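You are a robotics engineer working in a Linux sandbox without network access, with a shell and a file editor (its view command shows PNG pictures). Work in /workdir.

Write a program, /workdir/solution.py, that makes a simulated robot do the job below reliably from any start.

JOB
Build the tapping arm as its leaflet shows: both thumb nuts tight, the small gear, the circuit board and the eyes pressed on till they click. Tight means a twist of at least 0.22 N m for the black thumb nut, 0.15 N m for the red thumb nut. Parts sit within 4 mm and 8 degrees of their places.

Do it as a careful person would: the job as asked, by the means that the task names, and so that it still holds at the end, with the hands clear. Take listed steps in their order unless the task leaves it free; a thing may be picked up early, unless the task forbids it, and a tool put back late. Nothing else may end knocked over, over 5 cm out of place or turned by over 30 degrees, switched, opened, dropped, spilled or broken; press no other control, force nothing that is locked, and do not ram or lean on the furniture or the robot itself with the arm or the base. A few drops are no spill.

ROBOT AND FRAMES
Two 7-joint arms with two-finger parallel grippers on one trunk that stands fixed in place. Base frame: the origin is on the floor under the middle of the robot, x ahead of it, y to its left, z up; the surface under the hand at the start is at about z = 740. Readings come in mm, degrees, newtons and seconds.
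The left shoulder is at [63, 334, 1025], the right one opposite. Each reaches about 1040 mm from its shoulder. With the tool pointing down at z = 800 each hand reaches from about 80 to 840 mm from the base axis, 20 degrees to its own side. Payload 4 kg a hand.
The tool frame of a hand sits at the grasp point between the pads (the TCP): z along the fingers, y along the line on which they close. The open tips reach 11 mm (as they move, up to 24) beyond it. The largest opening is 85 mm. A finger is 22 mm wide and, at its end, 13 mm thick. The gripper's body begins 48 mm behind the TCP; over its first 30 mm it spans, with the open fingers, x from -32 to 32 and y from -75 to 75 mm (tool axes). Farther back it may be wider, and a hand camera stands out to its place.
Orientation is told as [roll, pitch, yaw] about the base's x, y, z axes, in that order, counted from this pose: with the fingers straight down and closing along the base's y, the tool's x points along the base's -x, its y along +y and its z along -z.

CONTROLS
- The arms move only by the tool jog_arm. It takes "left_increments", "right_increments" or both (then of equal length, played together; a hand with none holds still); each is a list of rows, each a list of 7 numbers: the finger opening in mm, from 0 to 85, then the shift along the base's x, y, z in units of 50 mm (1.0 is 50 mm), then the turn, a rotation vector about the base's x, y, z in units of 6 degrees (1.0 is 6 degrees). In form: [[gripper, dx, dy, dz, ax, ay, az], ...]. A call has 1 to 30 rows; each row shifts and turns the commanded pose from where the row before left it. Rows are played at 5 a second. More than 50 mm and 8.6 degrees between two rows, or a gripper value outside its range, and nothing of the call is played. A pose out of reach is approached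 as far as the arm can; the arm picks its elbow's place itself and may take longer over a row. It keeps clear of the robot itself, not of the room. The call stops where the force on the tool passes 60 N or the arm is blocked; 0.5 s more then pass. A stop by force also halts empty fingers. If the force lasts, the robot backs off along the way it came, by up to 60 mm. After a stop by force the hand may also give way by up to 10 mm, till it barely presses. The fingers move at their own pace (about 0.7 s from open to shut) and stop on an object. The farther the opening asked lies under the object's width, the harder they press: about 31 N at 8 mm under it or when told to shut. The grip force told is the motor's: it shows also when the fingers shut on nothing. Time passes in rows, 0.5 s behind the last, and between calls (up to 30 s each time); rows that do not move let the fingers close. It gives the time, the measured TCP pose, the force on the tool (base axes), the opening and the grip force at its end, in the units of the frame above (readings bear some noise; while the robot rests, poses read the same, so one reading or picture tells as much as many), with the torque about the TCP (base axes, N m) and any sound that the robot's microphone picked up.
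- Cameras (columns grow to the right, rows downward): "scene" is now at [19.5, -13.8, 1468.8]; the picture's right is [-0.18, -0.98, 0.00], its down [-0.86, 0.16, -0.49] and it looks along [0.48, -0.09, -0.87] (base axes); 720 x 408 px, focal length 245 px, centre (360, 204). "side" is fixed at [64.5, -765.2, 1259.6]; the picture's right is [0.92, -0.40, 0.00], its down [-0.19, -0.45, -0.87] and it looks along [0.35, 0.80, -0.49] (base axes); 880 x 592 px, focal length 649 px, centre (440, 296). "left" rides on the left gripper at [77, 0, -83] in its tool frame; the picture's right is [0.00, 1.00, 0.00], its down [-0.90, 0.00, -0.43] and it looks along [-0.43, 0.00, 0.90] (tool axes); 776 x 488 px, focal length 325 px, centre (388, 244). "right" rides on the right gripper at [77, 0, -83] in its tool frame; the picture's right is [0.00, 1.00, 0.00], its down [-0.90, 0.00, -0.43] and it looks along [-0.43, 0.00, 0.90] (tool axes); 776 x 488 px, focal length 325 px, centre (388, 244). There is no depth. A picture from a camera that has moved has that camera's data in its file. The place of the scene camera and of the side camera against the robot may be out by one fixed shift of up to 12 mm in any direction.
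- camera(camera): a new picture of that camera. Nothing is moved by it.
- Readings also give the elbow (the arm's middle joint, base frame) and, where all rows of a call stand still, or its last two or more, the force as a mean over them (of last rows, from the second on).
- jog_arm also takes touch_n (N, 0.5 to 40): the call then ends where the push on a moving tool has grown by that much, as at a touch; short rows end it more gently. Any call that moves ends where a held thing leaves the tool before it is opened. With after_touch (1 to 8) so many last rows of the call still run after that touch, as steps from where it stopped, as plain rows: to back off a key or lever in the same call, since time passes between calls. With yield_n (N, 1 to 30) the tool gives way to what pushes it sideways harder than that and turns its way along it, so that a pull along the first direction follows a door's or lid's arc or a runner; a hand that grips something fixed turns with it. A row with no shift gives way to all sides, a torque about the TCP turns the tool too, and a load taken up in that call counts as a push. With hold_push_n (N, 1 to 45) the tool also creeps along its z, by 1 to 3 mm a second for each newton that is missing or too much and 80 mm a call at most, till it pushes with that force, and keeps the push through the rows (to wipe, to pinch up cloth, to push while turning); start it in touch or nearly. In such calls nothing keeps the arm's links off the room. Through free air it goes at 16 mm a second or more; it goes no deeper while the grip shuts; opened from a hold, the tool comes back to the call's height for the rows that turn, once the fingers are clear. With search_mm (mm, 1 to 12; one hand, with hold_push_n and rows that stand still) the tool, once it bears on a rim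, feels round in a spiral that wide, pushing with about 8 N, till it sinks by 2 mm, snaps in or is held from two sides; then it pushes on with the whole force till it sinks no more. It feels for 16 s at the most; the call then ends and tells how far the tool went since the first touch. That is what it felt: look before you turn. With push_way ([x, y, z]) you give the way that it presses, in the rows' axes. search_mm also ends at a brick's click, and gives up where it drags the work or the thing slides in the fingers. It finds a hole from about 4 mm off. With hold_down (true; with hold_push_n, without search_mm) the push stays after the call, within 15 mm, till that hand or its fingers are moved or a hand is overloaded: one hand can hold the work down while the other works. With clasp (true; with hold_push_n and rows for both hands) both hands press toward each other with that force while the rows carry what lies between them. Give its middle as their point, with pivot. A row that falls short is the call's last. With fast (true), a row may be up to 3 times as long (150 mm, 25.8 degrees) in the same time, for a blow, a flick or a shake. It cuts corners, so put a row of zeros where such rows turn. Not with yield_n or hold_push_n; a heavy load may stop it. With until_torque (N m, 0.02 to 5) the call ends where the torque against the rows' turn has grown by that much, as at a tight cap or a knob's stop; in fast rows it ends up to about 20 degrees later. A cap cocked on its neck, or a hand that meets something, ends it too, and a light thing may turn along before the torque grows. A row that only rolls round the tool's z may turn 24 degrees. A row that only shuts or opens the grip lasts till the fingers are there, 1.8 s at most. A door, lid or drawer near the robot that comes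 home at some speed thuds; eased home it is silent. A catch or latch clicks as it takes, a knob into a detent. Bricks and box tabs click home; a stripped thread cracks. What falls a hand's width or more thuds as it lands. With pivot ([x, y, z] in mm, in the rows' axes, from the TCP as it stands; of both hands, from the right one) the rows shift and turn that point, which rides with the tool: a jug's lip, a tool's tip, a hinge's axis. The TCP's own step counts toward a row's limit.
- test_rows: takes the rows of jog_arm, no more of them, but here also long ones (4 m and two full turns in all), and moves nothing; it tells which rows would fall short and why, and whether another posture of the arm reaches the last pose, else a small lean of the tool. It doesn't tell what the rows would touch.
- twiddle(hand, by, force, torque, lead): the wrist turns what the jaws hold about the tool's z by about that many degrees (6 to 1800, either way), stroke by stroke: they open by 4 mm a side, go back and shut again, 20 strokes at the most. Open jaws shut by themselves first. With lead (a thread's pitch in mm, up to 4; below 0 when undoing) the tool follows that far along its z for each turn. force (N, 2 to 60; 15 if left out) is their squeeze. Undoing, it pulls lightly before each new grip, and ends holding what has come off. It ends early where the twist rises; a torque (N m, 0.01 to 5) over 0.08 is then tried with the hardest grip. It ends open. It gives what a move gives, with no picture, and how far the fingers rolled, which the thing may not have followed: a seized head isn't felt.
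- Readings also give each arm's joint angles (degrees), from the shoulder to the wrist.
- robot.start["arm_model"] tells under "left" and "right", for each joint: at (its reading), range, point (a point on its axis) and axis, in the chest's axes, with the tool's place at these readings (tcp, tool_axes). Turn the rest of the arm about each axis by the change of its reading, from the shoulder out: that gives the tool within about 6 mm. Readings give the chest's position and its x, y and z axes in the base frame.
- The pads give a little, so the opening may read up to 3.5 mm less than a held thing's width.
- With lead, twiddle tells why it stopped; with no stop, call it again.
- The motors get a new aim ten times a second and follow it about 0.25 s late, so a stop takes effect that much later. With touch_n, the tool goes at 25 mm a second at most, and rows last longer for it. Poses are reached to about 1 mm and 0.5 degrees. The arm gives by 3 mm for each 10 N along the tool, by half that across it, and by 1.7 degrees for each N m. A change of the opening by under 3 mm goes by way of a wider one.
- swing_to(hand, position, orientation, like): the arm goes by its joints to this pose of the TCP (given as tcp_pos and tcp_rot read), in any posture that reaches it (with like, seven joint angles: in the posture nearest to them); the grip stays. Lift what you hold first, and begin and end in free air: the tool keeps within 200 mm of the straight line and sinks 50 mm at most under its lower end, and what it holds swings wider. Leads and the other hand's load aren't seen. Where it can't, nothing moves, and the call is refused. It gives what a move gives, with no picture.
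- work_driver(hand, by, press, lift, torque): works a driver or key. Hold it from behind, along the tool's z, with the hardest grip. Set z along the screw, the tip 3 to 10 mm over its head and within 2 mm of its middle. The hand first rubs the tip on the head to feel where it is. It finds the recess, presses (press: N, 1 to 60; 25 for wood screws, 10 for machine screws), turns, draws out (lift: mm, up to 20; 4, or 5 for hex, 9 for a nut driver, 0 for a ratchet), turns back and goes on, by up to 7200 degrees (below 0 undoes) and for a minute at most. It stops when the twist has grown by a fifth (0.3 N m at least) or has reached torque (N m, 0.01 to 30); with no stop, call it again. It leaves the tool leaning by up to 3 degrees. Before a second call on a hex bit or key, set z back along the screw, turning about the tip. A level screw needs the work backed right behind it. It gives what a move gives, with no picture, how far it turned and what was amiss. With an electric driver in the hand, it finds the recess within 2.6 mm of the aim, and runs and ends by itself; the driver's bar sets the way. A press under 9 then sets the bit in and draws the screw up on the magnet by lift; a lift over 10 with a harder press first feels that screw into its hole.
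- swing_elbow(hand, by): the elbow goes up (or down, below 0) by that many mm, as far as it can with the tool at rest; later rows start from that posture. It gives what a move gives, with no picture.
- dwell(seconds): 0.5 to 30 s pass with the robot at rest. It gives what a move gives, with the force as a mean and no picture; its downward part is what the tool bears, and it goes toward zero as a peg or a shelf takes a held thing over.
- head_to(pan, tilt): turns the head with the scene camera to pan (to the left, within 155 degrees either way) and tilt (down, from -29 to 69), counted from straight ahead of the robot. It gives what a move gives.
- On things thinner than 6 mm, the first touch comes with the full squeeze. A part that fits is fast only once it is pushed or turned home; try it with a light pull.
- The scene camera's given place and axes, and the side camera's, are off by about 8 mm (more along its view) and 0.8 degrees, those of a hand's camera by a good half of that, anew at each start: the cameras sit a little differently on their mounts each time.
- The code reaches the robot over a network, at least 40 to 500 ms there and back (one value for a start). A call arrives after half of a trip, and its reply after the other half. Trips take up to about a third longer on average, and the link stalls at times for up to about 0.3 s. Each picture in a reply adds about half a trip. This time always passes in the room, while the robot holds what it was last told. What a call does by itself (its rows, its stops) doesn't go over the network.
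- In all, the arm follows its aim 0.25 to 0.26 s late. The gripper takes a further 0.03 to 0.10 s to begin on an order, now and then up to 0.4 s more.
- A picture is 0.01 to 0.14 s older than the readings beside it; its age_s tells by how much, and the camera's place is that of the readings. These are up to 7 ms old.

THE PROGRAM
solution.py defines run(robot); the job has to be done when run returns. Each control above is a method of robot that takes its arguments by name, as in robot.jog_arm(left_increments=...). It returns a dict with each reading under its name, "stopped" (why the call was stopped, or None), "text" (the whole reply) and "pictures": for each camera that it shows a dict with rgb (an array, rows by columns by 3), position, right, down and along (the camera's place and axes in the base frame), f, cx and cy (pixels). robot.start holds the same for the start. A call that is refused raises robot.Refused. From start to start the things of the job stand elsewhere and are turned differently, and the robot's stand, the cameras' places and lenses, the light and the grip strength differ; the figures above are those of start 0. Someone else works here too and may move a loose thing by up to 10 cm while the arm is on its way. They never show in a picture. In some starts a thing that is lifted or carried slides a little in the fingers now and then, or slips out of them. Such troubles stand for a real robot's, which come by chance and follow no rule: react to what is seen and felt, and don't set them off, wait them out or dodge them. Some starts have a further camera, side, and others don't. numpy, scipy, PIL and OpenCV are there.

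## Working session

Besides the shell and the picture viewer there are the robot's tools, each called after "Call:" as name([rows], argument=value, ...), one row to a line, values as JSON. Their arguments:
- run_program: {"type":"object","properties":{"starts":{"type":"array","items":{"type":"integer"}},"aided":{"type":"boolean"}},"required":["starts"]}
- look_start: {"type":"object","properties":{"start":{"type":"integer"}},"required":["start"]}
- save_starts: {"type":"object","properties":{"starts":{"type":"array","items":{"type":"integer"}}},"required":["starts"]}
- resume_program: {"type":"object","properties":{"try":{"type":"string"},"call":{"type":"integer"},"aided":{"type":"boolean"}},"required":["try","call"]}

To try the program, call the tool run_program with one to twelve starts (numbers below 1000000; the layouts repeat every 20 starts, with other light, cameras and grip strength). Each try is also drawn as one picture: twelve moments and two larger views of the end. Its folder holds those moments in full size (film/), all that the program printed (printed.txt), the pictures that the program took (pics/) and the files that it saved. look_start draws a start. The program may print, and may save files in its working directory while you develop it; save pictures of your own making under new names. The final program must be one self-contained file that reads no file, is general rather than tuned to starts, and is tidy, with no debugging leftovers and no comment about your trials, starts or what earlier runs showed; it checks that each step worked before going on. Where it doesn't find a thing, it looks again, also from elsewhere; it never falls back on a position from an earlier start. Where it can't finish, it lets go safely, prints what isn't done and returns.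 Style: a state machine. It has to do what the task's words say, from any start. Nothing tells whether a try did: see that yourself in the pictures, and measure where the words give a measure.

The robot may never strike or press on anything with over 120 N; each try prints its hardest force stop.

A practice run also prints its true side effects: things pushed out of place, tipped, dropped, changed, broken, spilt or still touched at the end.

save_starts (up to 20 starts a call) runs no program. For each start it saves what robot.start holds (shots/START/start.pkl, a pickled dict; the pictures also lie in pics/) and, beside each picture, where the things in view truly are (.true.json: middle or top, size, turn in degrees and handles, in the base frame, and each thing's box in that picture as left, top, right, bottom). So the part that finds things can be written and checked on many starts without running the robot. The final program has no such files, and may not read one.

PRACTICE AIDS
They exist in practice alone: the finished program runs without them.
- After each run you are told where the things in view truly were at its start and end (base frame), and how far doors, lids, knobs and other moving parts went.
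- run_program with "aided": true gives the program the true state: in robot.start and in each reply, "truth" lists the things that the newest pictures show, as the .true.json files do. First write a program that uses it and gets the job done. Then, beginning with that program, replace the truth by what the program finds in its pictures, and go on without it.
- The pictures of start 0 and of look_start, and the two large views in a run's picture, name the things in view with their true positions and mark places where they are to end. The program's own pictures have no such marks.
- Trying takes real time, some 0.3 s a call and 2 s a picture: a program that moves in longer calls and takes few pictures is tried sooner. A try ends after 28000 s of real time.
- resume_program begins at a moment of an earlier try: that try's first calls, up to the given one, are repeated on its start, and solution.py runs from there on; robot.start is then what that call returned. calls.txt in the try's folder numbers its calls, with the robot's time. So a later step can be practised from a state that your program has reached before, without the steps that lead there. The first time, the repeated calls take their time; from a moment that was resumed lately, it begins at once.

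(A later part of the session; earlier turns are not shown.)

```bash
cd /workdir && cat src/30_space.py src/35_plan.py
```

```text
# --------------------------------------------------------------------------
# Where a hand can be. A stance is (x, y, z, yaw, lean): the fingers close along
# a level line and lean about it.
# --------------------------------------------------------------------------

SIDES = {"left": 1, "right": -1}
UPPER_ARM, LOWER_ARM, HAND_LENGTH = 421.0, 314.0, 309.5
MARGINS = (1.5, 3, 5, 8, 12, 20)
UP = np.array([0, 0, 1.0, 0, 0])


def tool_axes(stances):
    stances = np.asarray(stances, float)
    turns = Rotation.from_euler("yz", stances[..., [4, 3]], degrees=True)
    return turns.as_matrix() * [-1, 1, -1]


def tool_pose(stance):
    return pose(stance[:3], tool_axes(stance))


def stance_of(tool, near_yaw):
    yaw = near_yaw + wrap(math.degrees(math.atan2(-tool[0, 1], tool[1, 1])) - near_yaw)
    return np.r_[tool[:3, 3], yaw, math.degrees(math.atan2(tool[2, 0], -tool[2, 2]))]


def tip_reach(opening):
    """How far the finger tips stand beyond the TCP."""
    return math.sqrt(57.0 ** 2 - (opening / 2 - 5.7) ** 2) - 32.65


def skin(xs, ys, zs, step):
    axes = [np.linspace(a, b, max(2, math.ceil((b - a) / step) + 1)) for a, b in (xs, ys, zs)]
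    grid = np.stack(np.meshgrid(*axes), -1).reshape(-1, 3)
    return grid[((grid == grid.min(0)) | (grid == grid.max(0))).any(1)]


def finger_boxes(opening):
    reach, half = tip_reach(opening), opening / 2
    one = [((-11, 11), (half, half + 14), (reach - 38, reach)),
           ((-20, 20), (half + 2, half + 30), (reach - 60, reach - 36)),
           ((-14, 14), (max(half + 30, 45), max(half + 34, 72)), (-80, -18))]
    return one + [(xs, (-ys[1], -ys[0]), zs) for xs, ys, zs in one]


HAND_BOXES = [((-32, 32), (-45, 45), (-80, -48)), ((-60, -35), (-30, 30), (-105, -70)),
              ((55, 105), (-20, 20), (-108, -62)), ((30, 85), (-47, 47), (-150, -122))]
WRIST = np.vstack([np.c_[circle(46), np.full(64, z)][::3] for z in range(-80, -370, -20)])


@functools.lru_cache(None)
def hand_points(opening):
    """Points on the hand (tool frame), and which of them are on the finger ends."""
    boxes = finger_boxes(opening)
    points = np.vstack([skin(*b, 4 if k % 3 == 0 else 7) for k, b in enumerate(boxes)]
                       + [skin(*b, 9) for b in HAND_BOXES] + [WRIST])
    return points, points[:, 2] > tip_reach(opening) - 35


def points_at(stances, opening, load):
    """The like in the base frame for each stance, with the points of what the hand holds."""
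    local, on_finger = hand_points(round(opening))
    if load is not None:
        local, on_finger = np.vstack([local, load]), np.r_[on_finger, np.zeros(len(load), bool)]
    return local @ tool_axes(stances).transpose(0, 2, 1) + stances[:, None, :3], on_finger


def shoulder_of(side):
    return np.array([60.0, 330.0 * SIDES[side], 1025.0])


def wrist_from_shoulder(side, stances):
    stances = np.asarray(stances, float)
    return stances[..., :3] - HAND_LENGTH * tool_axes(stances)[..., 2] - shoulder_of(side)


def twist_of(side, stances):
    """Roll of the last joint with the elbow up; its stops lie near 0 and 360."""
    way = wrist_from_shoulder(side, stances)
    return np.asarray(stances)[..., 3] - np.degrees(np.arctan2(way[..., 1], way[..., 0]))


def unwound(side, stances):
    """The same stances, with the yaw counted so that it lies between the stops."""
    stances = np.array(stances, float)
    stances[..., 3] -= 360 * (twist_of(side, stances) // 360)
    return stances


def strain(side, stances, slack=0.0):
    """0 for easy stances, more toward the arm's limits, infinite beyond them."""
    way = wrist_from_shoulder(side, stances)
    span, spare = np.linalg.norm(way, axis=-1), 180 - np.abs(twist_of(side, stances) - 180)
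    cost = (np.clip((330 - span) / 75, 0, None) ** 2 + np.clip((span - 670) / 55, 0, None) ** 2
            + np.clip((45 - spare) / 35, 0, None) ** 2)
    possible = (span > 257 - slack) & (span < 730 + slack / 3) & (spare > 18 - 2 * slack) & (way[..., 0] > 40)
    return np.where(possible, cost, np.inf)


class Relief:
    """The heights of all that stands on and round the bench, a cell to the mm."""

    CORNER, SIZE = np.array([-100, -1000]), np.array([1400, 2000])

    def __init__(self, bodies):
        corners = [apply(T, solid.corners) for shape, T in bodies for solid in shape.solids]
        self.patches = sorted(((c[:, 2].max(), c[:, :2]) for c in corners), key=lambda patch: patch[0])
        self.grown = {}

    def heights(self, points, margin):
        """The highest thing within `margin` of each point, seen from above."""
        if margin not in self.grown:
            cells = np.zeros(self.SIZE[::-1], np.uint16)
            for top, outline in self.patches:
                wide = (outline[:, None] + margin * circle(1.0)).reshape(-1, 2) - self.CORNER
                cv2.fillConvexPoly(cells, cv2.convexHull(np.rint(wide).astype(np.int32)), int(top * 10))
            self.grown[margin] = cells
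        cell = np.clip((points[..., :2] - self.CORNER + 0.5).astype(int), 0, self.SIZE - 1)
        return self.grown[margin][cell[..., 1], cell[..., 0]] / 10

    def clearance(self, stances, opening, load=None, margins=MARGINS):
        """For each stance the widest of the margins that hand and load keep."""
        stances = np.atleast_2d(stances)
        points, on_finger = points_at(stances, opening, load)
        widest = np.zeros(len(stances))
        open_ = np.flatnonzero((points[..., 2] - np.where(on_finger, 0.5, 6)).min(1) > TABLE)
        for margin in margins:
            gap = np.where(on_finger, 0.5, min(margin, 10))
            open_ = open_[(points[open_, :, 2] - gap > self.heights(points[open_], margin)).all(1)]
            widest[open_] = margin
        return widest


def between(a, b, step=15.0):
    count = math.ceil(max(np.linalg.norm((b - a)[:3]), 1.8 * abs(b[3] - a[3]), 3 * abs(b[4] - a[4])) / step)
    return np.linspace(a, b, count + 2)


def at_height(stance, z):
    return np.r_[stance[:2], z, stance[3:]]


def kept_low(stances, relief, opening, load):
    """The same way, but with the load no higher above what is under it than is safe."""
    points, _ = points_at(stances, opening, load)
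    room = (points[..., 2] - np.maximum(relief.heights(points, 20), TABLE)).min(1) - 16
    z, steps = stances[:, 2] - np.r_[np.maximum(room[:-1], 0), 0], np.arange(len(stances))
    z = np.minimum(stances[:, 2], (z - 24 * np.abs(steps[:, None] - steps)).max(1))
    return np.c_[stances[:, :2], z, stances[:, 3:]]


def find_route(side, start, goal, relief, opening, load=None):
    """Stances up, across and down to the goal that keep clear of everything, or None."""
    middle = (start + goal) / 2
    nearer = shoulder_of(side)[0] + 260
    bends = [[]] + [[np.r_[middle[0] - back, middle[1:]]] for back in (70, 140, -70)]
    bends += [[np.r_[max(nearer, s[0] - back), s[1:]] for s in (start, goal)] for back in (100, 200)]
    bends += [[np.r_[start[:3], goal[3:]]], [np.r_[goal[:3], start[3:]]]]
    bends += [[np.r_[x, s[1:]], np.r_[x, s[1:3], goal[3:]], np.r_[x, goal[1:]]]
              for s in (start, middle) for x in (nearer + 40, nearer + 140, nearer + 260)]
    floor = min(start[2], goal[2])
    slack = next((s for s in (5, 10, 20) if np.isfinite(strain(side, start, s - 2))), 40)
    options = [(rise + 45 * k ** 0.5, floor + rise, bend) for k, bend in enumerate(bends)
               for rise in (0, 20, 40, 65, 90, 120, 160, 220, 290)]
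    for margin in (20, 8, 3):
        for _, z, bend in sorted(options, key=lambda option: option[0]):
            legs = [at_height(start, max(z, start[2])), *(at_height(b, z) for b in bend),
                    at_height(goal, max(z, goal[2]))]
            stances = np.vstack([legs[:1]] + [between(a, b)[1:] for a, b in zip(legs, legs[1:])])
            if not np.isfinite(strain(side, stances, slack)).all():
                continue
            if all(relief.clearance(part, opening, load, (margin,)).all() for part in (stances[::4], stances)):
                low = None if load is None else kept_low(stances, relief, opening, load)
                return [*(low if low is not None and np.isfinite(strain(side, low, slack)).all() else legs), goal]
    return None


# --------------------------------------------------------------------------
# Choosing a hand and a grasp
# --------------------------------------------------------------------------

LEANS = (0, 8, -8, 16, -16, 24, -24, 32, 40)
PLAY_AT_PICK, PLAY_AT_PLACE = 12.0, 8.0
HOVER, ABOVE_ENTRY = 55.0, 16.0
CRAMP = {0: np.inf, 1.5: 6.0, 3: 2.5, 5: 1.2, 8: 0.6, 12: 0.25, 20: 0.0}


@dataclasses.dataclass
class Grasp:
    cost: float
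    side: str
    grip: Grip
    pick: np.ndarray
    place: np.ndarray
    play: float = PLAY_AT_PICK

    @property
    def opening(self):
        return min(85.0, self.grip.width + self.play)


def grip_stance(grip, T, yaw, lean):
    """The stance in which the jaws hold the upright part at T."""
    a = math.radians(lean)
    pinch = apply(T, [*grip.point, grip.floor + 11 * abs(math.sin(a)) + 12 * math.cos(a)])
    offset = tool_axes([0, 0, 0, yaw, lean]) @ [0, 0, 12 - tip_reach(grip.width)]
    return np.r_[pinch + offset + apply(pose(yaw=yaw), (grip.aside, 0, 0)), yaw, lean]


def stance_costs(side, stances, relief, opening):
    """How hard each stance is for the arm, and how cramped for the hand."""
    cost = strain(side, stances) + strain(side, stances + 28 * UP)
    easy = np.isfinite(cost)
    if easy.any():
        cost[easy] += [CRAMP[margin] for margin in relief.clearance(stances[easy], opening)]
    return cost


def grip_options(side, kind, grip, T, lean, relief, play):
    """Stances for this grip, and what each costs."""
    yaws = np.arange(0, 360, 15) if grip.across is None else grip.across + np.array([-90, 90])
    stances = unwound(side, [grip_stance(grip, T, yaw_of(T) + yaw, lean) for yaw in yaws])
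    cost = stance_costs(side, stances, relief, grip.width + play)
    if kind.period and lean:
        points, on_finger = hand_points(round(grip.width))
        for k in np.flatnonzero(np.isfinite(cost)):
            if kind.shape.distance(apply(inverse(T) @ tool_pose(stances[k]), points[~on_finger])).min() < 5:
                cost[k] = np.inf
    return stances, cost


class Planner:
    """Plans how one part gets to its seat. Grasps like those that have failed count as dearer."""

    def __init__(self, part, relief, seat):
        self.part, self.kind, self.relief, self.seat = part, part.kind, relief, seat
        self.known = {}

    def options(self, side, grip, T, lean, play):
        key = side, grip, T.tobytes(), lean, play
            self.known[key] = grip_options(side, self.kind, grip, T, lean, self.relief, play)

    def grasps(self, source, target):
        """The ways to carry the part from `source` to `target`, the best first."""
        fitting, found = target is self.seat, []
        grips = [(rank, grip) for rank, grip in enumerate(self.kind.grips) if grip.firm or not fitting]
        leans = (0,) if fitting and self.part.step.thread else LEANS
        for side, (rank, grip), lean in itertools.product(SIDES, grips, leans):
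            picks, pick_cost = self.options(side, grip, source, lean, PLAY_AT_PICK)
            pick_cost = pick_cost + strain(side, picks + HOVER * UP) / 4
            if not np.isfinite(pick_cost).any():
                continue
            places, place_cost = self.options(side, grip, target, lean, PLAY_AT_PLACE)
            for failed in self.part.failures:
                if failed.side == side and failed.grip is grip:
                    pick_cost = pick_cost + 0.5 + (np.abs(picks - failed.pick)[:, 3:].max(1) < 20)
            cost = pick_cost[:, None] + place_cost + np.abs(picks[:, None, 3] - places[:, 3]) / 400
            if self.kind.period == 360:
                cost[~np.eye(len(cost), dtype=bool)] = np.inf
            cost += abs(lean) / 10 + 0.5 * rank + max(0, -SIDES[side] * source[1, 3]) / 120
            for i, j in zip(*np.unravel_index(np.argsort(cost, None)[:3], cost.shape)):
                if np.isfinite(cost[i, j]):
                    found.append(Grasp(cost[i, j], side, grip, picks[i], places[j]))
        return sorted(found, key=lambda grasp: grasp.cost)

    def best(self, source, target):
        """The best of them for which there is a clear route, or None."""
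        rise = (self.part.step.entry if target is self.seat else 0) + ABOVE_ENTRY
        for grasp in self.grasps(source, target)[:12]:
            load = apply(inverse(tool_pose(grasp.pick)) @ source, self.kind.shape.bulk)
            if find_route(grasp.side, grasp.pick, grasp.place + rise * UP, self.relief, grasp.grip.width, load):
                return grasp
        return None

    def free_spots(self, bench, radius, count):
        """Places on the open bench where the part can be set down to be taken anew."""
        spots = []
        grid = apply(bench, [(x, y, 0) for x in np.arange(radius + 15, 330, 15) for y in range(-820, -40, 15)])
        for margin in (radius + 35, radius + 20, radius + 8):
            free = grid[self.relief.heights(grid, margin) == 0]
            far = sum(np.linalg.norm(free - T[:3, 3], axis=1) for T in (self.seat, self.part.pose))
            for point in free[np.argsort(far + 2 * np.abs(free[:, 0] - 480))]:
                if len(spots) < count and all(np.linalg.norm(point - spot) > 60 for spot in spots):
                    spots.append(point)
        return spots

    def plan(self, bench):
        """The next grasp, and the spot to which it takes the part (None for its seat)."""
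        direct = self.best(self.part.pose, self.seat)
        lowest, plan = direct.cost - 3 if direct else np.inf, (direct, None)
        points = self.free_spots(bench, self.kind.shape.radius, 6) if lowest > 5 and not self.part.socket else ()
        for point, turn_ in itertools.product(points, range(0, self.kind.period or 90, 90)):
            spot = pose(point, yaw=yaw_of(self.seat) + turn_)
            first = self.best(self.part.pose, spot)
            second = first and first.cost < lowest and self.best(spot, self.seat)
            if second and max(first.cost, second.cost + 2) < lowest:
                lowest, plan = max(first.cost, second.cost + 2), (first, spot)
        return plan


def centred(held, grip):
    """A part's pose in the tool frame, once the closing jaws have drawn it to their middle."""
    pinch = np.r_[grip.point, grip.floor]
    if grip.across is not None:
        across = held[:3, :3] @ pose(yaw=grip.across)[:3, 0]
        askew = np.degrees(np.cross(across, [0, np.sign(across[1]), 0]))
        held = held @ pose(pinch, turn(askew @ held[:3, :3])) @ pose(-pinch)
    return shifted(held, (0, -apply(held, pinch)[1], 0))


def delivery(kind, held, goal, near_yaw):
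    """The stance, with about that yaw, in which the held part comes to stand at the goal."""
    angle = near_yaw - stance_of(goal @ inverse(held), near_yaw)[3]
    if kind.period:
        angle = kind.period * round(angle / kind.period)
    stance = stance_of(goal @ pose(yaw=angle) @ inverse(held), near_yaw)
    stance[:3] += goal[:3, 3] - (tool_pose(stance) @ held)[:3, 3]
    return stance


def best_delivery(grasp, kind, held, goal, relief):
    """The best of all such stances for the part as it now sits in the jaws, or None."""
    yaws = grasp.place[3] + np.arange(0, 360, kind.period or 15)
    stances = unwound(grasp.side, [delivery(kind, held, goal, yaw) for yaw in yaws])
    cost = stance_costs(grasp.side, stances + 1.5 * UP, relief, grasp.grip.width + PLAY_AT_PLACE - 2)
    cost += np.abs(stances[:, 3] - grasp.place[3]) / 30
    return stances[cost.argmin()] if np.isfinite(cost.min()) else None


# --------------------------------------------------------------------------
# Getting hold of a part that lies askew, and setting it right
# --------------------------------------------------------------------------

WIDE_LEANS = np.arange(-32, 57, 8)


def pinches(shape, T):
    """Where level jaws can pinch the part at T: the grip, the hand's yaw, and what that costs."""
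    points, bearings = apply(T, shape.bulk), np.degrees(np.arctan2(T[1, :3], T[0, :3]))
    for solid in (solid for solid in shape.solids if solid.half.min() > 2.9):
        yaws = bearings[2] + np.arange(0, 360, 22.5) if solid.round else bearings[:, None] + [0, 90, 180, 270]
        for yaw in np.unique(np.round(yaws / 3) * 3 % 360):
            axes = pose(yaw=yaw)[:3, :3]
            way = axes[:, 1] @ T[:3, :3]
            square = np.abs([*np.repeat(np.hypot(*way[:2]), 2), way[2]] if solid.round else way)
            slant, across = math.degrees(math.acos(min(square.max(), 1))), math.degrees(math.atan2(way[1], way[0]))
            across = None if square.argmax() == 2 else across if solid.round else 90 * round(across / 90)
            offsets = [np.linspace(5 - half, half - 5, 5 if half > 30 else 3) if share < square.max() and half > 10 else [0]
                       for share, half in zip(square, solid.half)]
            for offset in itertools.product(*offsets) if slant < 46 else ():
                local = (points - apply(T, solid.centre + offset)) @ axes
                ends = np.percentile(local[(np.abs(local[:, 0]) < 9) & (local[:, 2] > -6), 1], (0, 100))
                width, point = np.ptp(ends), solid.centre + offset + way * ends.mean()
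                if width < min(2 * solid.half[square.argmax()] + 10, 72):
                    cost = (slant / 20) ** 2 + slant / 20 + np.linalg.norm(point - shape.surface[0].mean(0)) / 30 + 8 / width
                    yield Grip(width, point[2], across, point[:2], firm=False), yaw, cost


class Rescuer(Planner):
    """Plans how a part that lies anyhow gets to a free spot, as upright as can be. The tapper
    cannot stand there: it goes straight to its seat, or is laid down in a handier way."""

    def tilts(self, up):
        """How far the part is from upright, by the upward share of its axis."""
        return np.degrees(np.arccos(np.clip(np.abs(up) if self.kind.two_sided else up, -1, 1)))

    def picks(self, relief, play):
        """Grasps still without a place, the most promising first. `relief` holds the part too."""
        T, found = self.part.pose, []
        lean, bite, aside = np.array(list(itertools.product(WIDE_LEANS, (10, 6, 3), (0, 7, -7))), float).T
        for (grip, yaw, hold), side in itertools.product(pinches(self.kind.shape, T), SIDES):
            stances = np.c_[np.tile([*apply(T, (*grip.point, grip.floor)), yaw], (len(lean), 1)), lean]
            back = np.c_[aside, 0 * aside, tip_reach(grip.width) - bite]
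            stances[:, :3] -= (tool_axes(stances) @ back[..., None])[..., 0]
            stances, up = unwound(side, stances), T[:3, 2] @ pose(yaw=yaw)[:3, :3]
            cost = hold + stance_costs(side, stances, relief, grip.width + play - 1)
            cost += np.abs(lean) / 40 + (10 - bite) ** 2 / 40 + np.abs(aside) / 12
            for failed in self.part.failures:
                cost += 2 * (np.abs(stances - failed.pick).max(1) < 20)
            turns = np.radians(WIDE_LEANS - lean[:, None])
            hope = self.tilts(up[2] * np.cos(turns) - up[0] * np.sin(turns)).min(1) / 12
            best = cost.reshape(len(WIDE_LEANS), -1).argmin(1) + np.flatnonzero((bite == 10) & (aside == 0))
            found += [(cost[k] + hope[k], Grasp(cost[k], side, grip, stances[k], stances[k], play))
                      for k in best if np.isfinite(cost[k])]
        return [grasp for _, grasp in sorted(found, key=lambda option: option[0])]

    def put_down(self, grasp, held, points):
        """The grasp with the best stance in which to let go of the part over one of the points."""
        choices = itertools.product(points, (0, 5, 11), range(0, 360, 30), range(-40, 65, 4))
        stances = np.array([(*point[:2], TABLE + drop, yaw, lean) for point, drop, yaw, lean in choices], float)
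        axes, cost = tool_axes(stances), (stances[:, 2] - TABLE) / 6 + np.abs(stances[:, 4]) / 60
        corners, up = apply(held, self.kind.shape.corners) @ axes.transpose(0, 2, 1), axes @ held[:3, 2]
        stances[:, :3] -= np.c_[corners[..., :2].mean(1), corners[..., 2].min(1)]
        stances, tilt = unwound(grasp.side, stances), self.tilts(up[:, 2])
        cost += np.abs(tilt - 87) / 6 + 6 if self.part.name == "tapper" else tilt / 12
        cost += (tilt > 25) * (1 + up[:, 0]) + np.abs(stances[:, 3] - grasp.pick[3]) / 200 + strain(grasp.side, stances)
        for some in np.array_split(np.argsort(cost), 12):
            cost[some] += stance_costs(grasp.side, stances[some], self.relief, grasp.grip.width + PLAY_AT_PICK)
            if np.isfinite(cost[some].min()):
                break
        best = some[cost[some].argmin()]
        return dataclasses.replace(grasp, cost=grasp.cost + cost[best], place=stances[best])

    def plans(self, bench, relief):
        """Grasps, the best first, each with its spot (None for the seat) and its route there."""
        shape, found = self.kind.shape, []
        points = self.free_spots(bench, np.linalg.norm(shape.high - shape.low) / 2 + 15, 4)
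        for grasp in (self.picks(relief, PLAY_AT_PICK) or self.picks(relief, 6))[:80]:
            held = centred(inverse(tool_pose(grasp.pick)) @ self.part.pose, grasp.grip)
            if self.part.name == "tapper" and grasp.grip.floor > 70 and abs(held[1, 2]) < 0.02:
                place = best_delivery(grasp, self.kind, held, self.seat, self.relief)
                if place is not None and -41 < place[4] < 57:
                    found.append((dataclasses.replace(grasp, cost=grasp.cost + abs(place[4]) / 30, place=place), held, None))
            if sum(spot is not None for *_, spot in found) < 12 and points:
                grasp = self.put_down(grasp, held, points)
                found += [(grasp, held, tool_pose(grasp.place) @ held)] if np.isfinite(grasp.cost) else []
        for grasp, held, spot in sorted(found, key=lambda plan: plan[0].cost):
            goal = grasp.place + (ABOVE_ENTRY + (self.part.step.entry if spot is None else 0)) * UP
            route = find_route(grasp.side, grasp.pick, goal, self.relief, grasp.grip.width, apply(held, shape.bulk))
            if route:
                yield grasp, spot, route + [grasp.place]


# --------------------------------------------------------------------------
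# Choosing where to look from
# --------------------------------------------------------------------------

LENS = np.array([77.0, 0, -83])
SIGHT = unit([-0.3, 0, 0.95])


def viewpoints(side, target, distance, relief, screens, aside=0.0, eyes=()):
    """Stances from which the hand's camera sees the target from that far, the best first. The target
    lies `aside` from the picture's middle, and is seen from other sides than from those `eyes`."""
    stances = np.array([(0, 0, 0, yaw, lean) for yaw in range(0, 360, 20)
                        for lean in (-30, -18, -6, 6, 18, 30, 42)], float)
    axes = tool_axes(stances)
    sight = distance * SIGHT + [0, aside, 0]
    stances[:, :3] = target - axes @ (LENS + sight)
    stances = unwound(side, stances)
    cost = strain(side, stances) + np.abs(stances[:, 4] - 10) / 25
    for eye in eyes:
        cost += 5 * np.exp(-2.3 * np.linalg.norm(unit(target - eye) - axes @ unit(sight), axis=1))
    easy = np.isfinite(cost) & ~hidden(target - axes @ sight, target, screens, 15)
    easy[easy] = relief.clearance(stances[easy], 85, margins=(20,)) > 0
    return stances[easy][np.argsort(cost[easy])]
```

```bash
cd /workdir && cat src/40_arm.py src/50_view.py
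```

```text
# --------------------------------------------------------------------------
# Moving an arm
# --------------------------------------------------------------------------

HOMES = {side: unwound(side, (370, 330 * sign, 1130, 70 * sign, 0)) for side, sign in SIDES.items()}
PARKING = {side: unwound(side, (260, 620 * sign, 1100, 100 * sign, 0)) for side, sign in SIDES.items()}


class Arm:
    """One arm. Every move starts from the measured pose, so no error builds up."""

    def __init__(self, link, side):
        self.link, self.side = link, side
        self.opening = min(85.0, self.width)

    def reading(self, name):
        return self.link.readings[f"{self.side}_{name}"]

    @property
    def width(self):
        return self.reading("width")

    @property
    def tool(self):
        axes = Rotation.from_euler("xyz", self.reading("tcp_rot"), degrees=True).as_matrix()
        return pose(self.reading("tcp_pos"), axes * [-1, 1, -1])

    @property
    def stance(self):
        stance = stance_of(self.tool, 0.0)
        twist = 180 - SIDES[self.side] * self.reading("joint angles")[6]
        return stance_of(self.tool, stance[3] + twist - twist_of(self.side, stance))

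    @property
    def parked(self):
        return np.linalg.norm((self.stance - PARKING[self.side])[:3]) < 20

    @property
    def force(self):
        return np.linalg.norm(self.reading("ft_force"))

    @property
    def wound_up(self):
        """Whether the arm has drifted far from its elbow-up posture."""
        return np.abs(self.reading("joint angles"))[[0, 2, 4]].max() > 95

    def waypoints(self, stances, pace):
        """Poses along straight legs through the stances; long legs ease in and out."""
        poses, start = [self.tool], self.stance
        for end in stances:
            askew = turn_between(tool_pose(start), poses[-1])
            angle = np.hypot(*(end - start)[3:]) + np.linalg.norm(askew)
            count = max(1, math.ceil(np.linalg.norm((end - start)[:3]) / pace), math.ceil(angle / 7.8))
            eased = pace > 15 and count > 1
            shares = np.cumsum([0.3, 0.7] + [1] * (count - 1) + [0.7, 0.3] if eased else [1] * count)
            for share in shares / shares[-1]:
                stance = start + (end - start) * share
                poses.append(pose(stance[:3], turn(askew * (1 - share)) @ tool_axes(stance)))
            start = end
        return poses[1:]

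    def rows(self, poses):
        return [np.r_[self.opening, (b[:3, 3] - a[:3, 3]) / 50, turn_between(a, b) / 6].tolist()
                for a, b in zip([self.tool] + poses, poses)]

    def reaches(self, stances):
        poses = self.waypoints(stances, 40)
        rows = self.rows(poses[::-math.ceil(len(poses) / 30)][::-1])
        try:
            return "fall short" not in self.link.call("test_rows", **{f"{self.side}_increments": rows})["text"]
        except self.link.robot.Refused:
            return False

    def play(self, rows, **options):
        """Plays the rows; tells why they stopped, if they did."""
        for k in range(0, len(rows), 30):
            chunk = [[float(value) for value in row] for row in rows[k:k + 30]]
            stopped = self.link.call("jog_arm", **{f"{self.side}_increments": chunk}, **options)["stopped"]
            if stopped:
                return stopped
        return None

    def still(self, count=1):
        return [[self.opening, 0, 0, 0, 0, 0, 0]] * count

    def move(self, *stances, opening=None, pace=40.0, rest=0, **options):
        if opening is not None:
            self.opening = float(np.clip(opening, 0, 85))
        stopped = self.play(self.rows(self.waypoints(stances, pace)) + self.still(rest), **options)
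        error = np.abs(self.stance - stances[-1])
        return stopped or ("the hand fell short" if error[:3].max() > 6 or error[4] > 4 else None)

    def shift(self, by, pace=20.0, **options):
        """A plain shift that leaves the hand's turn alone."""
        count = max(1, math.ceil(np.linalg.norm(by) / pace))
        return self.play([[self.opening, *np.divide(by, 50 * count), 0, 0, 0]] * count, **options)

    def home_in(self, stance, tolerance=0.4, tries=4, **options):
        """Repeats a small move until the hand stands right, seen from above."""
        for _ in range(tries):
            stopped = self.move(stance, pace=8, **options)
            if stopped or np.hypot(*(self.stance - stance)[:2]) < tolerance:
                return stopped
        return None

    def swing_home(self):
        """From free air into an elbow-up posture in front of the shoulder."""
        x, y, z, yaw, _ = HOMES[self.side].tolist()
        return self.link.call("swing_to", hand=self.side, position=[x, y, z], orientation=[0, 0, wrap(yaw)],
                              like=[0, 0, 0, 90, 0, 90, 110])["stopped"]

    def set_jaws(self, opening):
        self.opening = float(np.clip(opening, 0, 85))
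        self.play(self.still(2))

    def push(self, newtons, rows=5, **options):
        return self.play(self.still(rows), hold_push_n=newtons, push_way=[0, 0, -1], **options)


class Link:
    """The robot, its newest readings, and the sounds that it has heard."""

    def __init__(self, robot):
        self.robot, self.readings, self.sounds = robot, dict(robot.start), []

    @property
    def clicked(self):
        """Whether a part has clicked home, and has not come off since."""
        return [sound for sound in self.sounds if sound in ("snap", "pop")][-1:] == ["snap"]

    def call(self, control, **arguments):
        reply = getattr(self.robot, control)(**arguments)
        self.readings.update(reply)
        self.sounds += re.findall("[a-z]+", str(reply.get("heard") or ""))
        return reply


# --------------------------------------------------------------------------
# Pictures, and fitting shapes to their edges
# --------------------------------------------------------------------------

CAMERA_ON_TOOL = pose(LENS, [[0, -0.9028, -0.43], [1, 0, 0], [0, -0.43, 0.9028]])


class Camera:
    """What is known of one camera: how it is off on its mount, and how wood looks in it."""

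    def __init__(self, name):
        self.name, self.mount, self.wood = name, pose(), None


class View:
    """One picture. A hand's camera is placed from the `tool` pose; `opening` is that of its jaws."""

    def __init__(self, camera, picture, tool=None, opening=None):
        self.camera, self.rgb = camera, np.asarray(picture["rgb"])
        axes = np.array([picture[key] for key in ("right", "down", "along")], float).T
        position = picture["position"] if tool is None else apply(tool, LENS)
        self.given = pose(position, Rotation.from_matrix(axes).as_matrix())
        self.focal, self.centre = float(picture["f"]), np.float32([picture["cx"], picture["cy"]]) - 0.5
        self.size = np.array(self.rgb.shape[1::-1])
        self.open = np.full(self.rgb.shape[:2], 255, np.uint8)
        if tool is not None:
            knuckles = [((-20, 20), (s * (opening / 2 - 5), s * 60), (-70, tip_reach(opening) - 50)) for s in (-1, 1)]
            for limits in finger_boxes(opening) + knuckles:
                corners = apply(inverse(CAMERA_ON_TOOL), list(itertools.product(*limits)))
                corners[:, 2] = np.maximum(corners[:, 2], 5)
                fill(self.open, self.pixels(apply(inverse(camera.mount), corners)), 0)

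    @property
    def pose(self):
        return self.given @ self.camera.mount

    @property
    def eye(self):
        return self.pose[:3, 3]

    def slopes(self):
        soft = cv2.GaussianBlur(np.sqrt(self.rgb + np.float32(6)) * 20, (0, 0), 0.6)
        return [cv2.Scharr(soft, -1, 1 - k, k).astype(np.int16) for k in (0, 1)]

    def colours(self):
        free = cv2.erode(self.open, np.ones((5, 5)))
        return {name: (like * free).astype(np.uint8) for name, like in likenesses(self.rgb, self.camera.wood)}

    def pixels(self, local):
        scale = self.focal / np.maximum(local[..., 2], 1.0)
        return np.stack([local[..., k] * scale + self.centre[k] for k in (0, 1)], -1)

    def project(self, points):
        return self.pixels(apply(inverse(self.pose), points))

    def on_level(self, pixels, z):
        """Where the rays through the pixels meet the height z."""
        pixels = np.asarray(pixels, float)
        rays = np.concatenate([(pixels - self.centre) / self.focal, np.ones_like(pixels[..., :1])], -1)
        rays = rays @ self.pose[:3, :3].T
        return self.eye + rays * (z - self.eye[2]) / np.minimum(rays[..., 2:], -1e-3)

    def shows(self, pixels, border=4):
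        """Which pixels lie in the picture and beside the fingers."""
        cell = np.clip(np.rint(pixels), 0, self.size - 1).astype(int)
        inside = ((pixels > border) & (pixels < self.size - 1 - border)).all(-1)
        return inside & (self.open[cell[..., 1], cell[..., 0]] > 0)

    def nearest_edges(self, pixels, normals, reach):
        """How far along each normal the best edge lies, and how clear it is (0 to 1)."""
        steps = np.arange(-reach - 0.5, reach + 0.51, 0.5)
        grid = (pixels[:, None] + normals[:, None] * steps[:, None]).astype(np.float32)
        slope = sum(cv2.remap(self.slopes[k], grid, None, cv2.INTER_CUBIC) * normals[:, k, None, None]
                    for k in (0, 1))
        slope = np.linalg.norm(slope, axis=2) / 32
        before, at, after = slope[:, :-2], slope[:, 1:-1], slope[:, 2:]
        merit = at * np.exp(-(steps[1:-1] / reach) ** 2) * ((at >= before) & (at >= after))
        best = np.arange(len(pixels)), merit.argmax(1)
        bend = np.minimum((before - 2 * at + after)[best], -1e-6)
        offset = steps[1:-1][best[1]] + 0.25 * np.clip((before - after)[best] / bend, -2, 2)
        return offset, np.clip((at[best] - 1.5) / 5, 0, 1) * (merit[best] > 0)


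def fill(image, pixels, value):
    hull = cv2.convexHull(np.rint(np.clip(pixels, -3000, 3000) * 16).astype(np.int32))
    cv2.fillConvexPoly(image, hull, value, shift=4)


def visible_edges(view, shape, T, others):
    """Points on the shape's edges (its own frame) that the view shows, and their tangents."""
    eye = apply(inverse(T), view.eye)
    points, tangents, beside = shape.edges(eye)
    keep = view.shows(view.project(apply(T, points)))
    keep &= np.linalg.norm(np.cross(unit(points - eye), tangents), axis=1) > 0.3
    keep[keep] = ~shape.hides(beside[keep], eye) & ~hidden(apply(T, beside[keep]), view.eye, others)
    return points[keep], tangents[keep]


def edge_terms(view, points, tangents, T, reach):
    """Offsets and weights of edge points, and how the offsets change with the shape's
    pose and with the camera's mount."""
    to_camera = inverse(view.pose) @ T
    local = apply(to_camera, points)
    pixels = view.pixels(local)
    normals = unit(view.pixels(apply(to_camera, points + 0.1 * tangents)) - pixels)[:, ::-1] * [1, -1]
    offsets, clear = view.nearest_edges(pixels, normals, reach)
    by_point = np.c_[normals, -(normals * local[:, :2]).sum(1) / local[:, 2]] * view.focal / local[:, 2:]
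    by_body = by_point @ to_camera[:3, :3]
    rates = np.c_[by_body, np.radians(np.cross(points, by_body)), -by_point, -np.radians(np.cross(local, by_point))]
    return offsets, clear / (1 + (offsets / (0.35 * reach)) ** 2) ** 2, rates


@dataclasses.dataclass
class Fit:
    """A fitted pose, and the share and the number of the edge points that were found there."""

    pose: np.ndarray
    support: float
    count: float


def nudges(**spans):
    """All combinations of the values given for the coordinates x, y, z, roll, pitch and yaw."""
    return np.array(list(itertools.product(*(spans.get(key, [0.0]) for key in ("x", "y", "z", "roll", "pitch", "yaw")))))


def fit_edges(views, shape, start, freedom, others=(), axes=np.eye(4), trials=nudges(),
              reaches=(4, 3, 3, 2, 2, 1.5, 1.5), mount_freedom=(0,) * 6):
    """Moves the shape till its edges lie on those in the views, and keeps the best of the trials.
    `freedom` tells how far it may be off in the six coordinates of `axes`, a frame on the shape.
    With `mount_freedom` the camera is adjusted too."""
    sigma, back = np.r_[freedom, mount_freedom], inverse(axes)
    prior = np.diag(1 / np.maximum(sigma, 1e-4) ** 2)
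    edges = [(view, *visible_edges(view, shape, start, others)) for view in views]
    edges = [(view, apply(back, p), t @ axes[:3, :3]) for view, p, t in edges if len(p) > 8]
    camera, best = views[0].camera, Fit(start, 0.0, 0.0)
    for trial in trials if edges else ():
        T, moved = nudged(start @ axes, trial), np.r_[trial, np.zeros(6)]
        for reach in reaches:
            offsets, weights, rates = map(np.concatenate, zip(*(edge_terms(*seen, T, reach) for seen in edges)))
            normal = rates.T * weights @ rates + prior
            step = np.linalg.solve(normal, rates.T @ (weights * offsets) - prior @ moved) * (sigma > 0)
            T, moved = nudged(T, step[:6]), moved + step
            if step[6:].any():
                camera.mount = nudged(camera.mount, step[6:])
        if weights.mean() > best.support:
            best = Fit(T @ back, weights.mean(), weights.sum())
    return best
```

```bash
cd /workdir && cat src/58_place.py
```

```text
# --------------------------------------------------------------------------
# What is known of the workplace, and how pictures add to it
# --------------------------------------------------------------------------

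LIKELY = 0.45  # The agreement of colours from which a thing counts as found
CLEAR, SHARP = 0.22, 0.38  # The share of its edges that has to show with its colours, and without them
ON_A_LEVEL = (3, 3, 0, 0, 0, 5)
UNKNOWN_THINGS = Shape([box(BENCH_DEPTH + 40, 1500, 0, 100, "wood", (BENCH_DEPTH / 2, -730))])


class Part:
    """A part of the kit. Its pose is None while it is not known where it is. It is `askew`
    unless it is known to stand upright on a level."""

    def __init__(self, step):
        self.step, self.name, self.kind = step, step.name, KINDS[step.name]
        self.shape, self.colour = self.kind.shape, self.kind.shape.solids[0].colour
        self.pose = self.lead = None
        self.refuted, self.failures = [], []
        self.askew = self.fitted = False

    @property
    def socket(self):
        """How deep it stands in its block."""
        return 35 if self.name == "tapper" and not self.askew else 0

    @property
    def foot(self):
        return TABLE + (5 if self.socket else 0)

    @property
    def in_the_dark(self):
        """Whether it may stand up from the bench at an unknown place."""
        return self.pose is None and (self.askew or self.name == "tapper")

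    def lose(self, fallen=False):
        """It is not where it was; that place is the lead for the search."""
        self.lead, self.pose, self.fitted = apply(self.pose, self.shape.middle), None, False
        self.lead[2] = min(self.lead[2], TABLE + 20)
        self.refuted += [] if fallen else [self.lead[:2]]
        self.askew |= fallen or len(self.refuted) > 2

    def trust(self, T):
        """Less for a place where it has been sought in vain."""
        return 0.7 ** sum(np.linalg.norm(apply(T, self.shape.middle)[:2] - place) < 8 for place in self.refuted)


class Workplace:
    def __init__(self):
        self.bench = self.leaflet = self.base = self.block = None
        self.parts = [Part(step) for step in STEPS]
        self.rough = True

    def part(self, name):
        return next(part for part in self.parts if part.name == name)

    def moved(self):
        """The parts that are gone from their places, and have not been sought yet."""
        return [part for part in self.parts if part.lead is not None and not part.askew]

    def has_seat(self, part):
        return all(other.fitted for other in self.parts[:self.parts.index(part)])

    def seat(self, part):
        """The upright pose of a part under the mouth of its guide."""
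        step, height = part.step, TABLE
        parent = self.base if step.parent == "base" else self.part(step.parent).pose
        mouth = parent @ shifted(step.seat, (0, 0, step.entry))
        while step.parent != "base":
            height, step = height + step.seat[2, 3], self.part(step.parent).step
        return pose((*mouth[:2, 3], height + step.seat[2, 3]), yaw=yaw_of(mouth))

    def things(self, *without):
        """Shapes and poses of the loose things on the bench."""
        found = [(part.shape, part.pose) for part in self.parts] + [(BASE, self.base), (BLOCK, self.block)]
        return [(shape, T) for shape, T in found if T is not None and not any(T is other for other in without)]

    @property
    def face(self):
        return FACE, self.leaflet @ FACE_ON_LEAFLET

    def screens(self, *without):
        """All that may hide something from a camera."""
        return self.things(*without) + [self.face]

    def relief(self, *without):
        bodies = self.things(*without) + [(SURROUNDINGS, self.bench), (LEAFLET, self.leaflet)]
        if self.rough:
            bodies += [(LEAFLET, shifted(self.leaflet, (-20, y, 0))) for y in (-20, 20)]
        if self.rough or any(part.in_the_dark for part in self.parts):
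            bodies.append((UNKNOWN_THINGS, self.bench))
        return Relief(bodies)

    def move_base(self, T):
        for part in self.parts:
            if part.fitted:
                part.pose = T @ inverse(self.base) @ part.pose
        self.base = T

    def read_overview(self, view):
        """Finds base, bench and leaflet roughly, in a picture of the whole bench."""
        if not learn_wood([view], (500, 0), 330):
            return False
        found = [match([view], BASE, T, 45, 180) for T in patches([view], BASE, TABLE, (150, -500), (950, 500), 3)]
        base_score, base = max(found, key=lambda option: option[0], default=(0, None))
        if base_score < 0.6:
            return False
        _, bench = match([view], BENCH, pose(base[:3, 3] + [-200, 400, 0]), 300, 0)
        bench_score, bench = match([view], BENCH, bench, 40, 0, probes=border_probes)
        behind_base = shifted(bench, (385, -380, 0)) @ FACE_ON_LEAFLET
        face_score, face = match([view], FACE, behind_base, 35, 6, [(BASE, base)], probes=border_probes)
        self.base, self.bench, self.leaflet = base, bench, face @ inverse(FACE_ON_LEAFLET)
        return min(bench_score, face_score) > 0.2

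    def calibrate(self, views):
        """Finds the base and the camera's place on its mount, from one hand's pictures of the base."""
        camera, guess, corners = views[0].camera, self.base, BASE.solids[0].corners[4:]
        camera.mount = pose()
        if not learn_wood(views, guess[:2, 3], 250):
            return False
        views = [view for view in views if verdict([view], BASE, guess)[1] > 0.5]
        found = [(view, *match([view], BASE, guess, 36, 5, depth=True)) for view in views]
        found = [(view, view.project(apply(T, corners))) for view, score, T in found if score > LIKELY]
        if len(found) < 3:
            return False

        def misfit(x):
            camera.mount = nudged(pose(), x[6:])
            errors = [view.project(apply(nudged(guess, x[:6]), corners)) - pixels for view, pixels in found]
            return np.r_[np.ravel(errors) / 2, x / [30, 30, 1e-3, 1e-3, 1e-3, 5, 5, 5, 8, 0.6, 0.6, 0.6]]

        x = np.zeros(12)
        for _ in range(3):
            rates = np.array([misfit(x + step) - misfit(x) for step in 1e-3 * np.eye(12)]).T / 1e-3
            x = x - np.linalg.lstsq(rates, misfit(x), rcond=None)[0]
        camera.mount = nudged(pose(), x[6:])
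        fit = fit_edges([view for view, _ in found], BASE, nudged(guess, x[:6]), (3, 3, 0, 0, 0, 1),
                        reaches=(6, 5, 4, 4, 3, 3, 2, 2, 2, 1.5, 1.5, 1.5), mount_freedom=(4, 4, 8, 0.5, 0.5, 0.5))
        if fit.support < CLEAR:
            return False
        if self.rough:
            shift = fit.pose[:3, 3] - guess[:3, 3]
            self.bench, self.leaflet = shifted(self.bench, shift), shifted(self.leaflet, shift)
        self.base = fit.pose
        return True

    def read_room(self, views):
        """Finds leaflet and bench exactly."""
        others = [(BASE, self.base)]
        face_score, face = match(views, *self.face, 25, 3, others, probes=border_probes)
        bench_score, bench = match(views, BENCH, self.bench, 30, 0, others + [(FACE, face)], probes=border_probes)
        if min(face_score, bench_score) > 0.3:
            self.leaflet, self.bench, self.rough = face @ inverse(FACE_ON_LEAFLET), bench, False
        return not self.rough

    def candidates(self, views, part):
        """Scores and poses of what might be that part."""
        shape, others, corner = part.shape, self.screens(), self.bench[:2, 3]
        screens = [self.face, (PLATE_ONLY, self.base)]
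        count = 7 if part.colour in ("white", "black") else 4
        for guess in patches(views, shape, part.foot, corner + [0, -980], corner + [BENCH_DEPTH, 0], count, screens):
            best = best_views(views, shape, guess, others, 3)
            if best:
                score, T = match(best[:1], shape, guess, 0.6 * shape.radius + 5, part.kind.period / 2, others)
                score = score > 0.3 and np.mean([match([view], shape, T, 3.9, 0, others)[0] for view in best])
                if score > 0.3:
                    fit = fit_lying(best[0], part.kind, T, others)
                    yield math.sqrt(score * fit.support), fit.pose

    def identify(self, views):
        """Looks for the parts whose places are not known. No two of them get the same place."""
        missing = [part for part in self.parts if part.pose is None and not part.askew]
        places, options = [], {}
        for name, part in {part.name: part for part in missing}.items():
            for score, T in self.candidates(views, part):
                if score < 0.4 or any(shape.distance(apply(inverse(P), apply(T, part.shape.middle))) < 2
                                      for shape, P in self.things(self.block)):
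                    continue
                near = [np.linalg.norm(T[:2, 3] - place) < 12 for place in places]
                if not any(near):
                    places.append(T[:2, 3])
                key = name, (near + [True]).index(True)
                score *= part.trust(T)
                options[key] = max(options.get(key, (0, None)), (score, T), key=lambda option: option[0])
        table = np.array([[options.get((part.name, k), (0,))[0] for k in range(len(places))] for part in missing])
        for row, column in zip(*linear_sum_assignment(table.reshape(len(missing), len(places)), maximize=True)):
            if table[row, column] > 0:
                missing[row].pose, missing[row].lead = options[missing[row].name, column][1], None
        tapper = self.part("tapper")
        if tapper in missing and tapper.pose is not None:
            self.block = match(views, BLOCK, pose((*tapper.pose[:2, 3], TABLE)), 2, 45, self.screens(self.block))[1]

    def locate(self, views, part, around, reach):
        """Gives a part that may lie anyhow its likeliest pose within reach of a place, and tells its merit."""
        part.pose = None
        hunt = Hunt(views, part.shape, self)
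        found = [hunt.improved(hunt.scattered(middle)) for middle in hunt.heaps(around, reach, 3)]
        if self.has_seat(part) and np.linalg.norm(self.seat(part)[:2, 3] - around[:2]) < reach:
            found.append(hunt.improved(np.array([shifted(self.seat(part), (0, 0, z)) for z in part.step.rest]), 0.3))
        merit, part.pose = max(found, key=lambda option: option[0] * part.trust(option[1]), default=(0, None))
        return merit

    def settle(self, views, part, clicked):
        """Sees whether the part so found is at its seat or stands upright on the bench or the plate."""
        shape, T, others = part.shape, part.pose, self.screens(part.pose)
        if part.kind.two_sided and T[2, 2] < 0:
            part.pose = T = T @ pose(2 * shape.middle * [0, 0, 1], turn([180, 0, 0]))
        if self.has_seat(part) and (clicked if part.step.clicks else not part.step.thread):
            seat = self.seat(part)
            angle, period = yaw_of(T) - yaw_of(seat), part.kind.period
            seat = turned(seat, period * round(angle / period) if period else angle)
            error = np.linalg.norm(apply(seat, shape.corners) - apply(T, shape.corners), axis=1).max()
            if error < (10 if part.step.clicks else 3 + np.linalg.norm(shape.high - shape.low) / 30):
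                part.pose, part.fitted, part.askew = seat, True, False
                return
        relief, middle = Relief(self.things(T)), apply(T, shape.middle)
        for level in (TABLE, TABLE + PLATE) if tilt_of(T) < 14 and part.name != "tapper" else ():
            flat = pose((*middle[:2], level), yaw=yaw_of(T)) @ pose(-shape.middle * [1, 1, 0])
            ground = np.maximum(relief.heights(apply(flat, shape.bulk), 0), TABLE)
            if abs(middle[2] - shape.middle[2] - level) < 6 and np.abs(ground - level).max() < 1:
                free, lying = (fit_edges(views, shape, start, freedom, others, pose(shape.middle))
                               for start, freedom in ((T, (1, 1, 1, 3, 3, 3)), (flat, ON_A_LEVEL)))
                if lying.support > 0.85 * free.support:
                    part.pose, part.askew = lying.pose, False

    def review(self, view):
        """Notes the loose parts that are gone from where the view shows their places."""
        for part in self.parts:
            if part.pose is not None and not part.fitted and not part.askew:
                others = self.screens(part.pose, self.block)
                near = np.linalg.norm(view.eye - part.pose[:3, 3]) < 260
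                if near and verdict([view], part.shape, part.pose, others)[1] > 0.9:
                    if (match([view], part.shape, part.pose, 4.5, 0, others)[0] < 0.15
                            and fit_lying(view, part.kind, part.pose, others).support < SHARP):
                        part.lose()

    def pinpoint(self, view, part):
        """Measures a loose part in a picture from close by. False if it is not about where it was."""
        others = self.screens(part.pose, self.block)
        score, T = match([view], part.shape, part.pose, 10, 12 if part.kind.period else 0, others)
        twins = [twin for twin in self.parts
                 if twin is not part and twin.colour == part.colour and twin.kind.teeth and part.kind.teeth]
        fit, *rivals = (fit_lying(view, each.kind, T if score > 0.3 else part.pose, others) for each in [part] + twins)
        if fit.support > max([CLEAR if score > 0.3 else SHARP] + [rival.support for rival in rivals]):
            part.pose = fit.pose
            return True
        for each in [part] + twins if score > 0.3 else [part]:
            if each.pose is not None and not each.fitted:
                each.lose()
        return False

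    def track_base(self, view):
        """Brings the base's pose up to date from a picture from close by."""
        firm = [(BASE, self.base)] + [(part.shape, part.pose) for part in self.parts
                                      if part.fitted and part.step.parent == "base" and not part.kind.teeth]
        whole = Assembly([(shape, inverse(self.base) @ T) for shape, T in firm])
        fit = fit_edges([view], whole, self.base, (2, 2, 0, 0, 0, 1), self.screens(*(T for _, T in firm)),
                        trials=nudges(x=(0, -3, 3), y=(0, -3, 3)), reaches=(6, 4, 3, 2, 2, 1.5, 1.5))
        if fit.support > 0.25:
            self.move_base(fit.pose)
        return fit.support > 0.25

    def find_base(self, view):
        """The like from farther off, for a base that has been moved."""
        before = self.base
        score, T = match([view], BASE, before, 130, 45, [self.face])
        self.move_base(T)
        if score > 0.3 and self.track_base(view):
            return True
        self.move_base(before)
        return False

    def track_fitted(self, view, part):
        """The like for a part that has been put on; the forearm may swing and droop, the tapper lean."""
        axes, freedom, trials = pose(), (1.5, 1.5, 0.2, 0, 0, 3), nudges(yaw=tooth_turns(part.kind))
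        if part.name == "forearm":
            axes, freedom = pose((-37.5, 0, 7)), (0.5, 0.5, 0.5, 1, 3, 6)
            trials = nudges(yaw=(0, -2, 2, -4, 4, -7, 7), pitch=(0, 3, -3))
        elif part.name == "tapper":
            axes, freedom, trials = pose((0, 0, 60)), (2, 2, 0.5, 3, 3, 0), nudges(x=(0, -2, 2), y=(0, -2, 2))
        others = self.screens(part.pose)
        fit = fit_edges([view], part.shape, part.pose, freedom, others, axes, trials)
        found = fit.support + 0.2 * verdict([view], part.shape, fit.pose, others)[0] > 0.32
        if found:
            part.pose = fit.pose
        return found

    def track_held(self, view, part, tool, grip):
        """The like for the part in the jaws, which may have slid down between the pads."""
        pinch, fits = tool @ pose((0, 0, tip_reach(grip.width) - 8)), []
        for slide in (0, 4.5, 7, 9.5, 12):
            T, play = shifted(part.pose, (0, 0, -slide)), 0.3 if slide else 1.0
            freedom = play, 0.3, 1.3 - 0.8 * play, 0.5, 5 if part.askew else 2, 10 if part.kind.teeth else 1
            trials = nudges(x=(0,) if slide else (0, -2, 2), yaw=tooth_turns(part.kind),
                            pitch=(0, -3, 3, -6, 6) if part.askew else (0,))
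            fits.append(fit_edges([view], part.shape, T, freedom, (), inverse(T) @ pinch, trials))
        best = max(fits, key=lambda fit: fit.support)
        if best.support > CLEAR:
            part.pose = best.pose
        return best.support > CLEAR


def tooth_turns(kind):
    """Turns that between them bring a toothed outline near to any position of its teeth."""
    return list(np.linspace(-180, 180, 4, endpoint=False) / kind.teeth) if kind.teeth else [0.0]


def fit_lying(view, kind, T, others):
    """The best fit of a part that lies about at T, whichever way round."""
    turns = tooth_turns(kind) + ([180] if kind.period == 360 else [])
    trials = nudges(x=(0, -1.5, 1.5), y=(0, -1.5, 1.5))
    fits = [fit_edges([view], kind.shape, turned(T, turn_), ON_A_LEVEL, others, trials=trials) for turn_ in turns]
    return max(fits, key=lambda fit: fit.count + 200 * verdict([view], kind.shape, fit.pose, others)[0])
```

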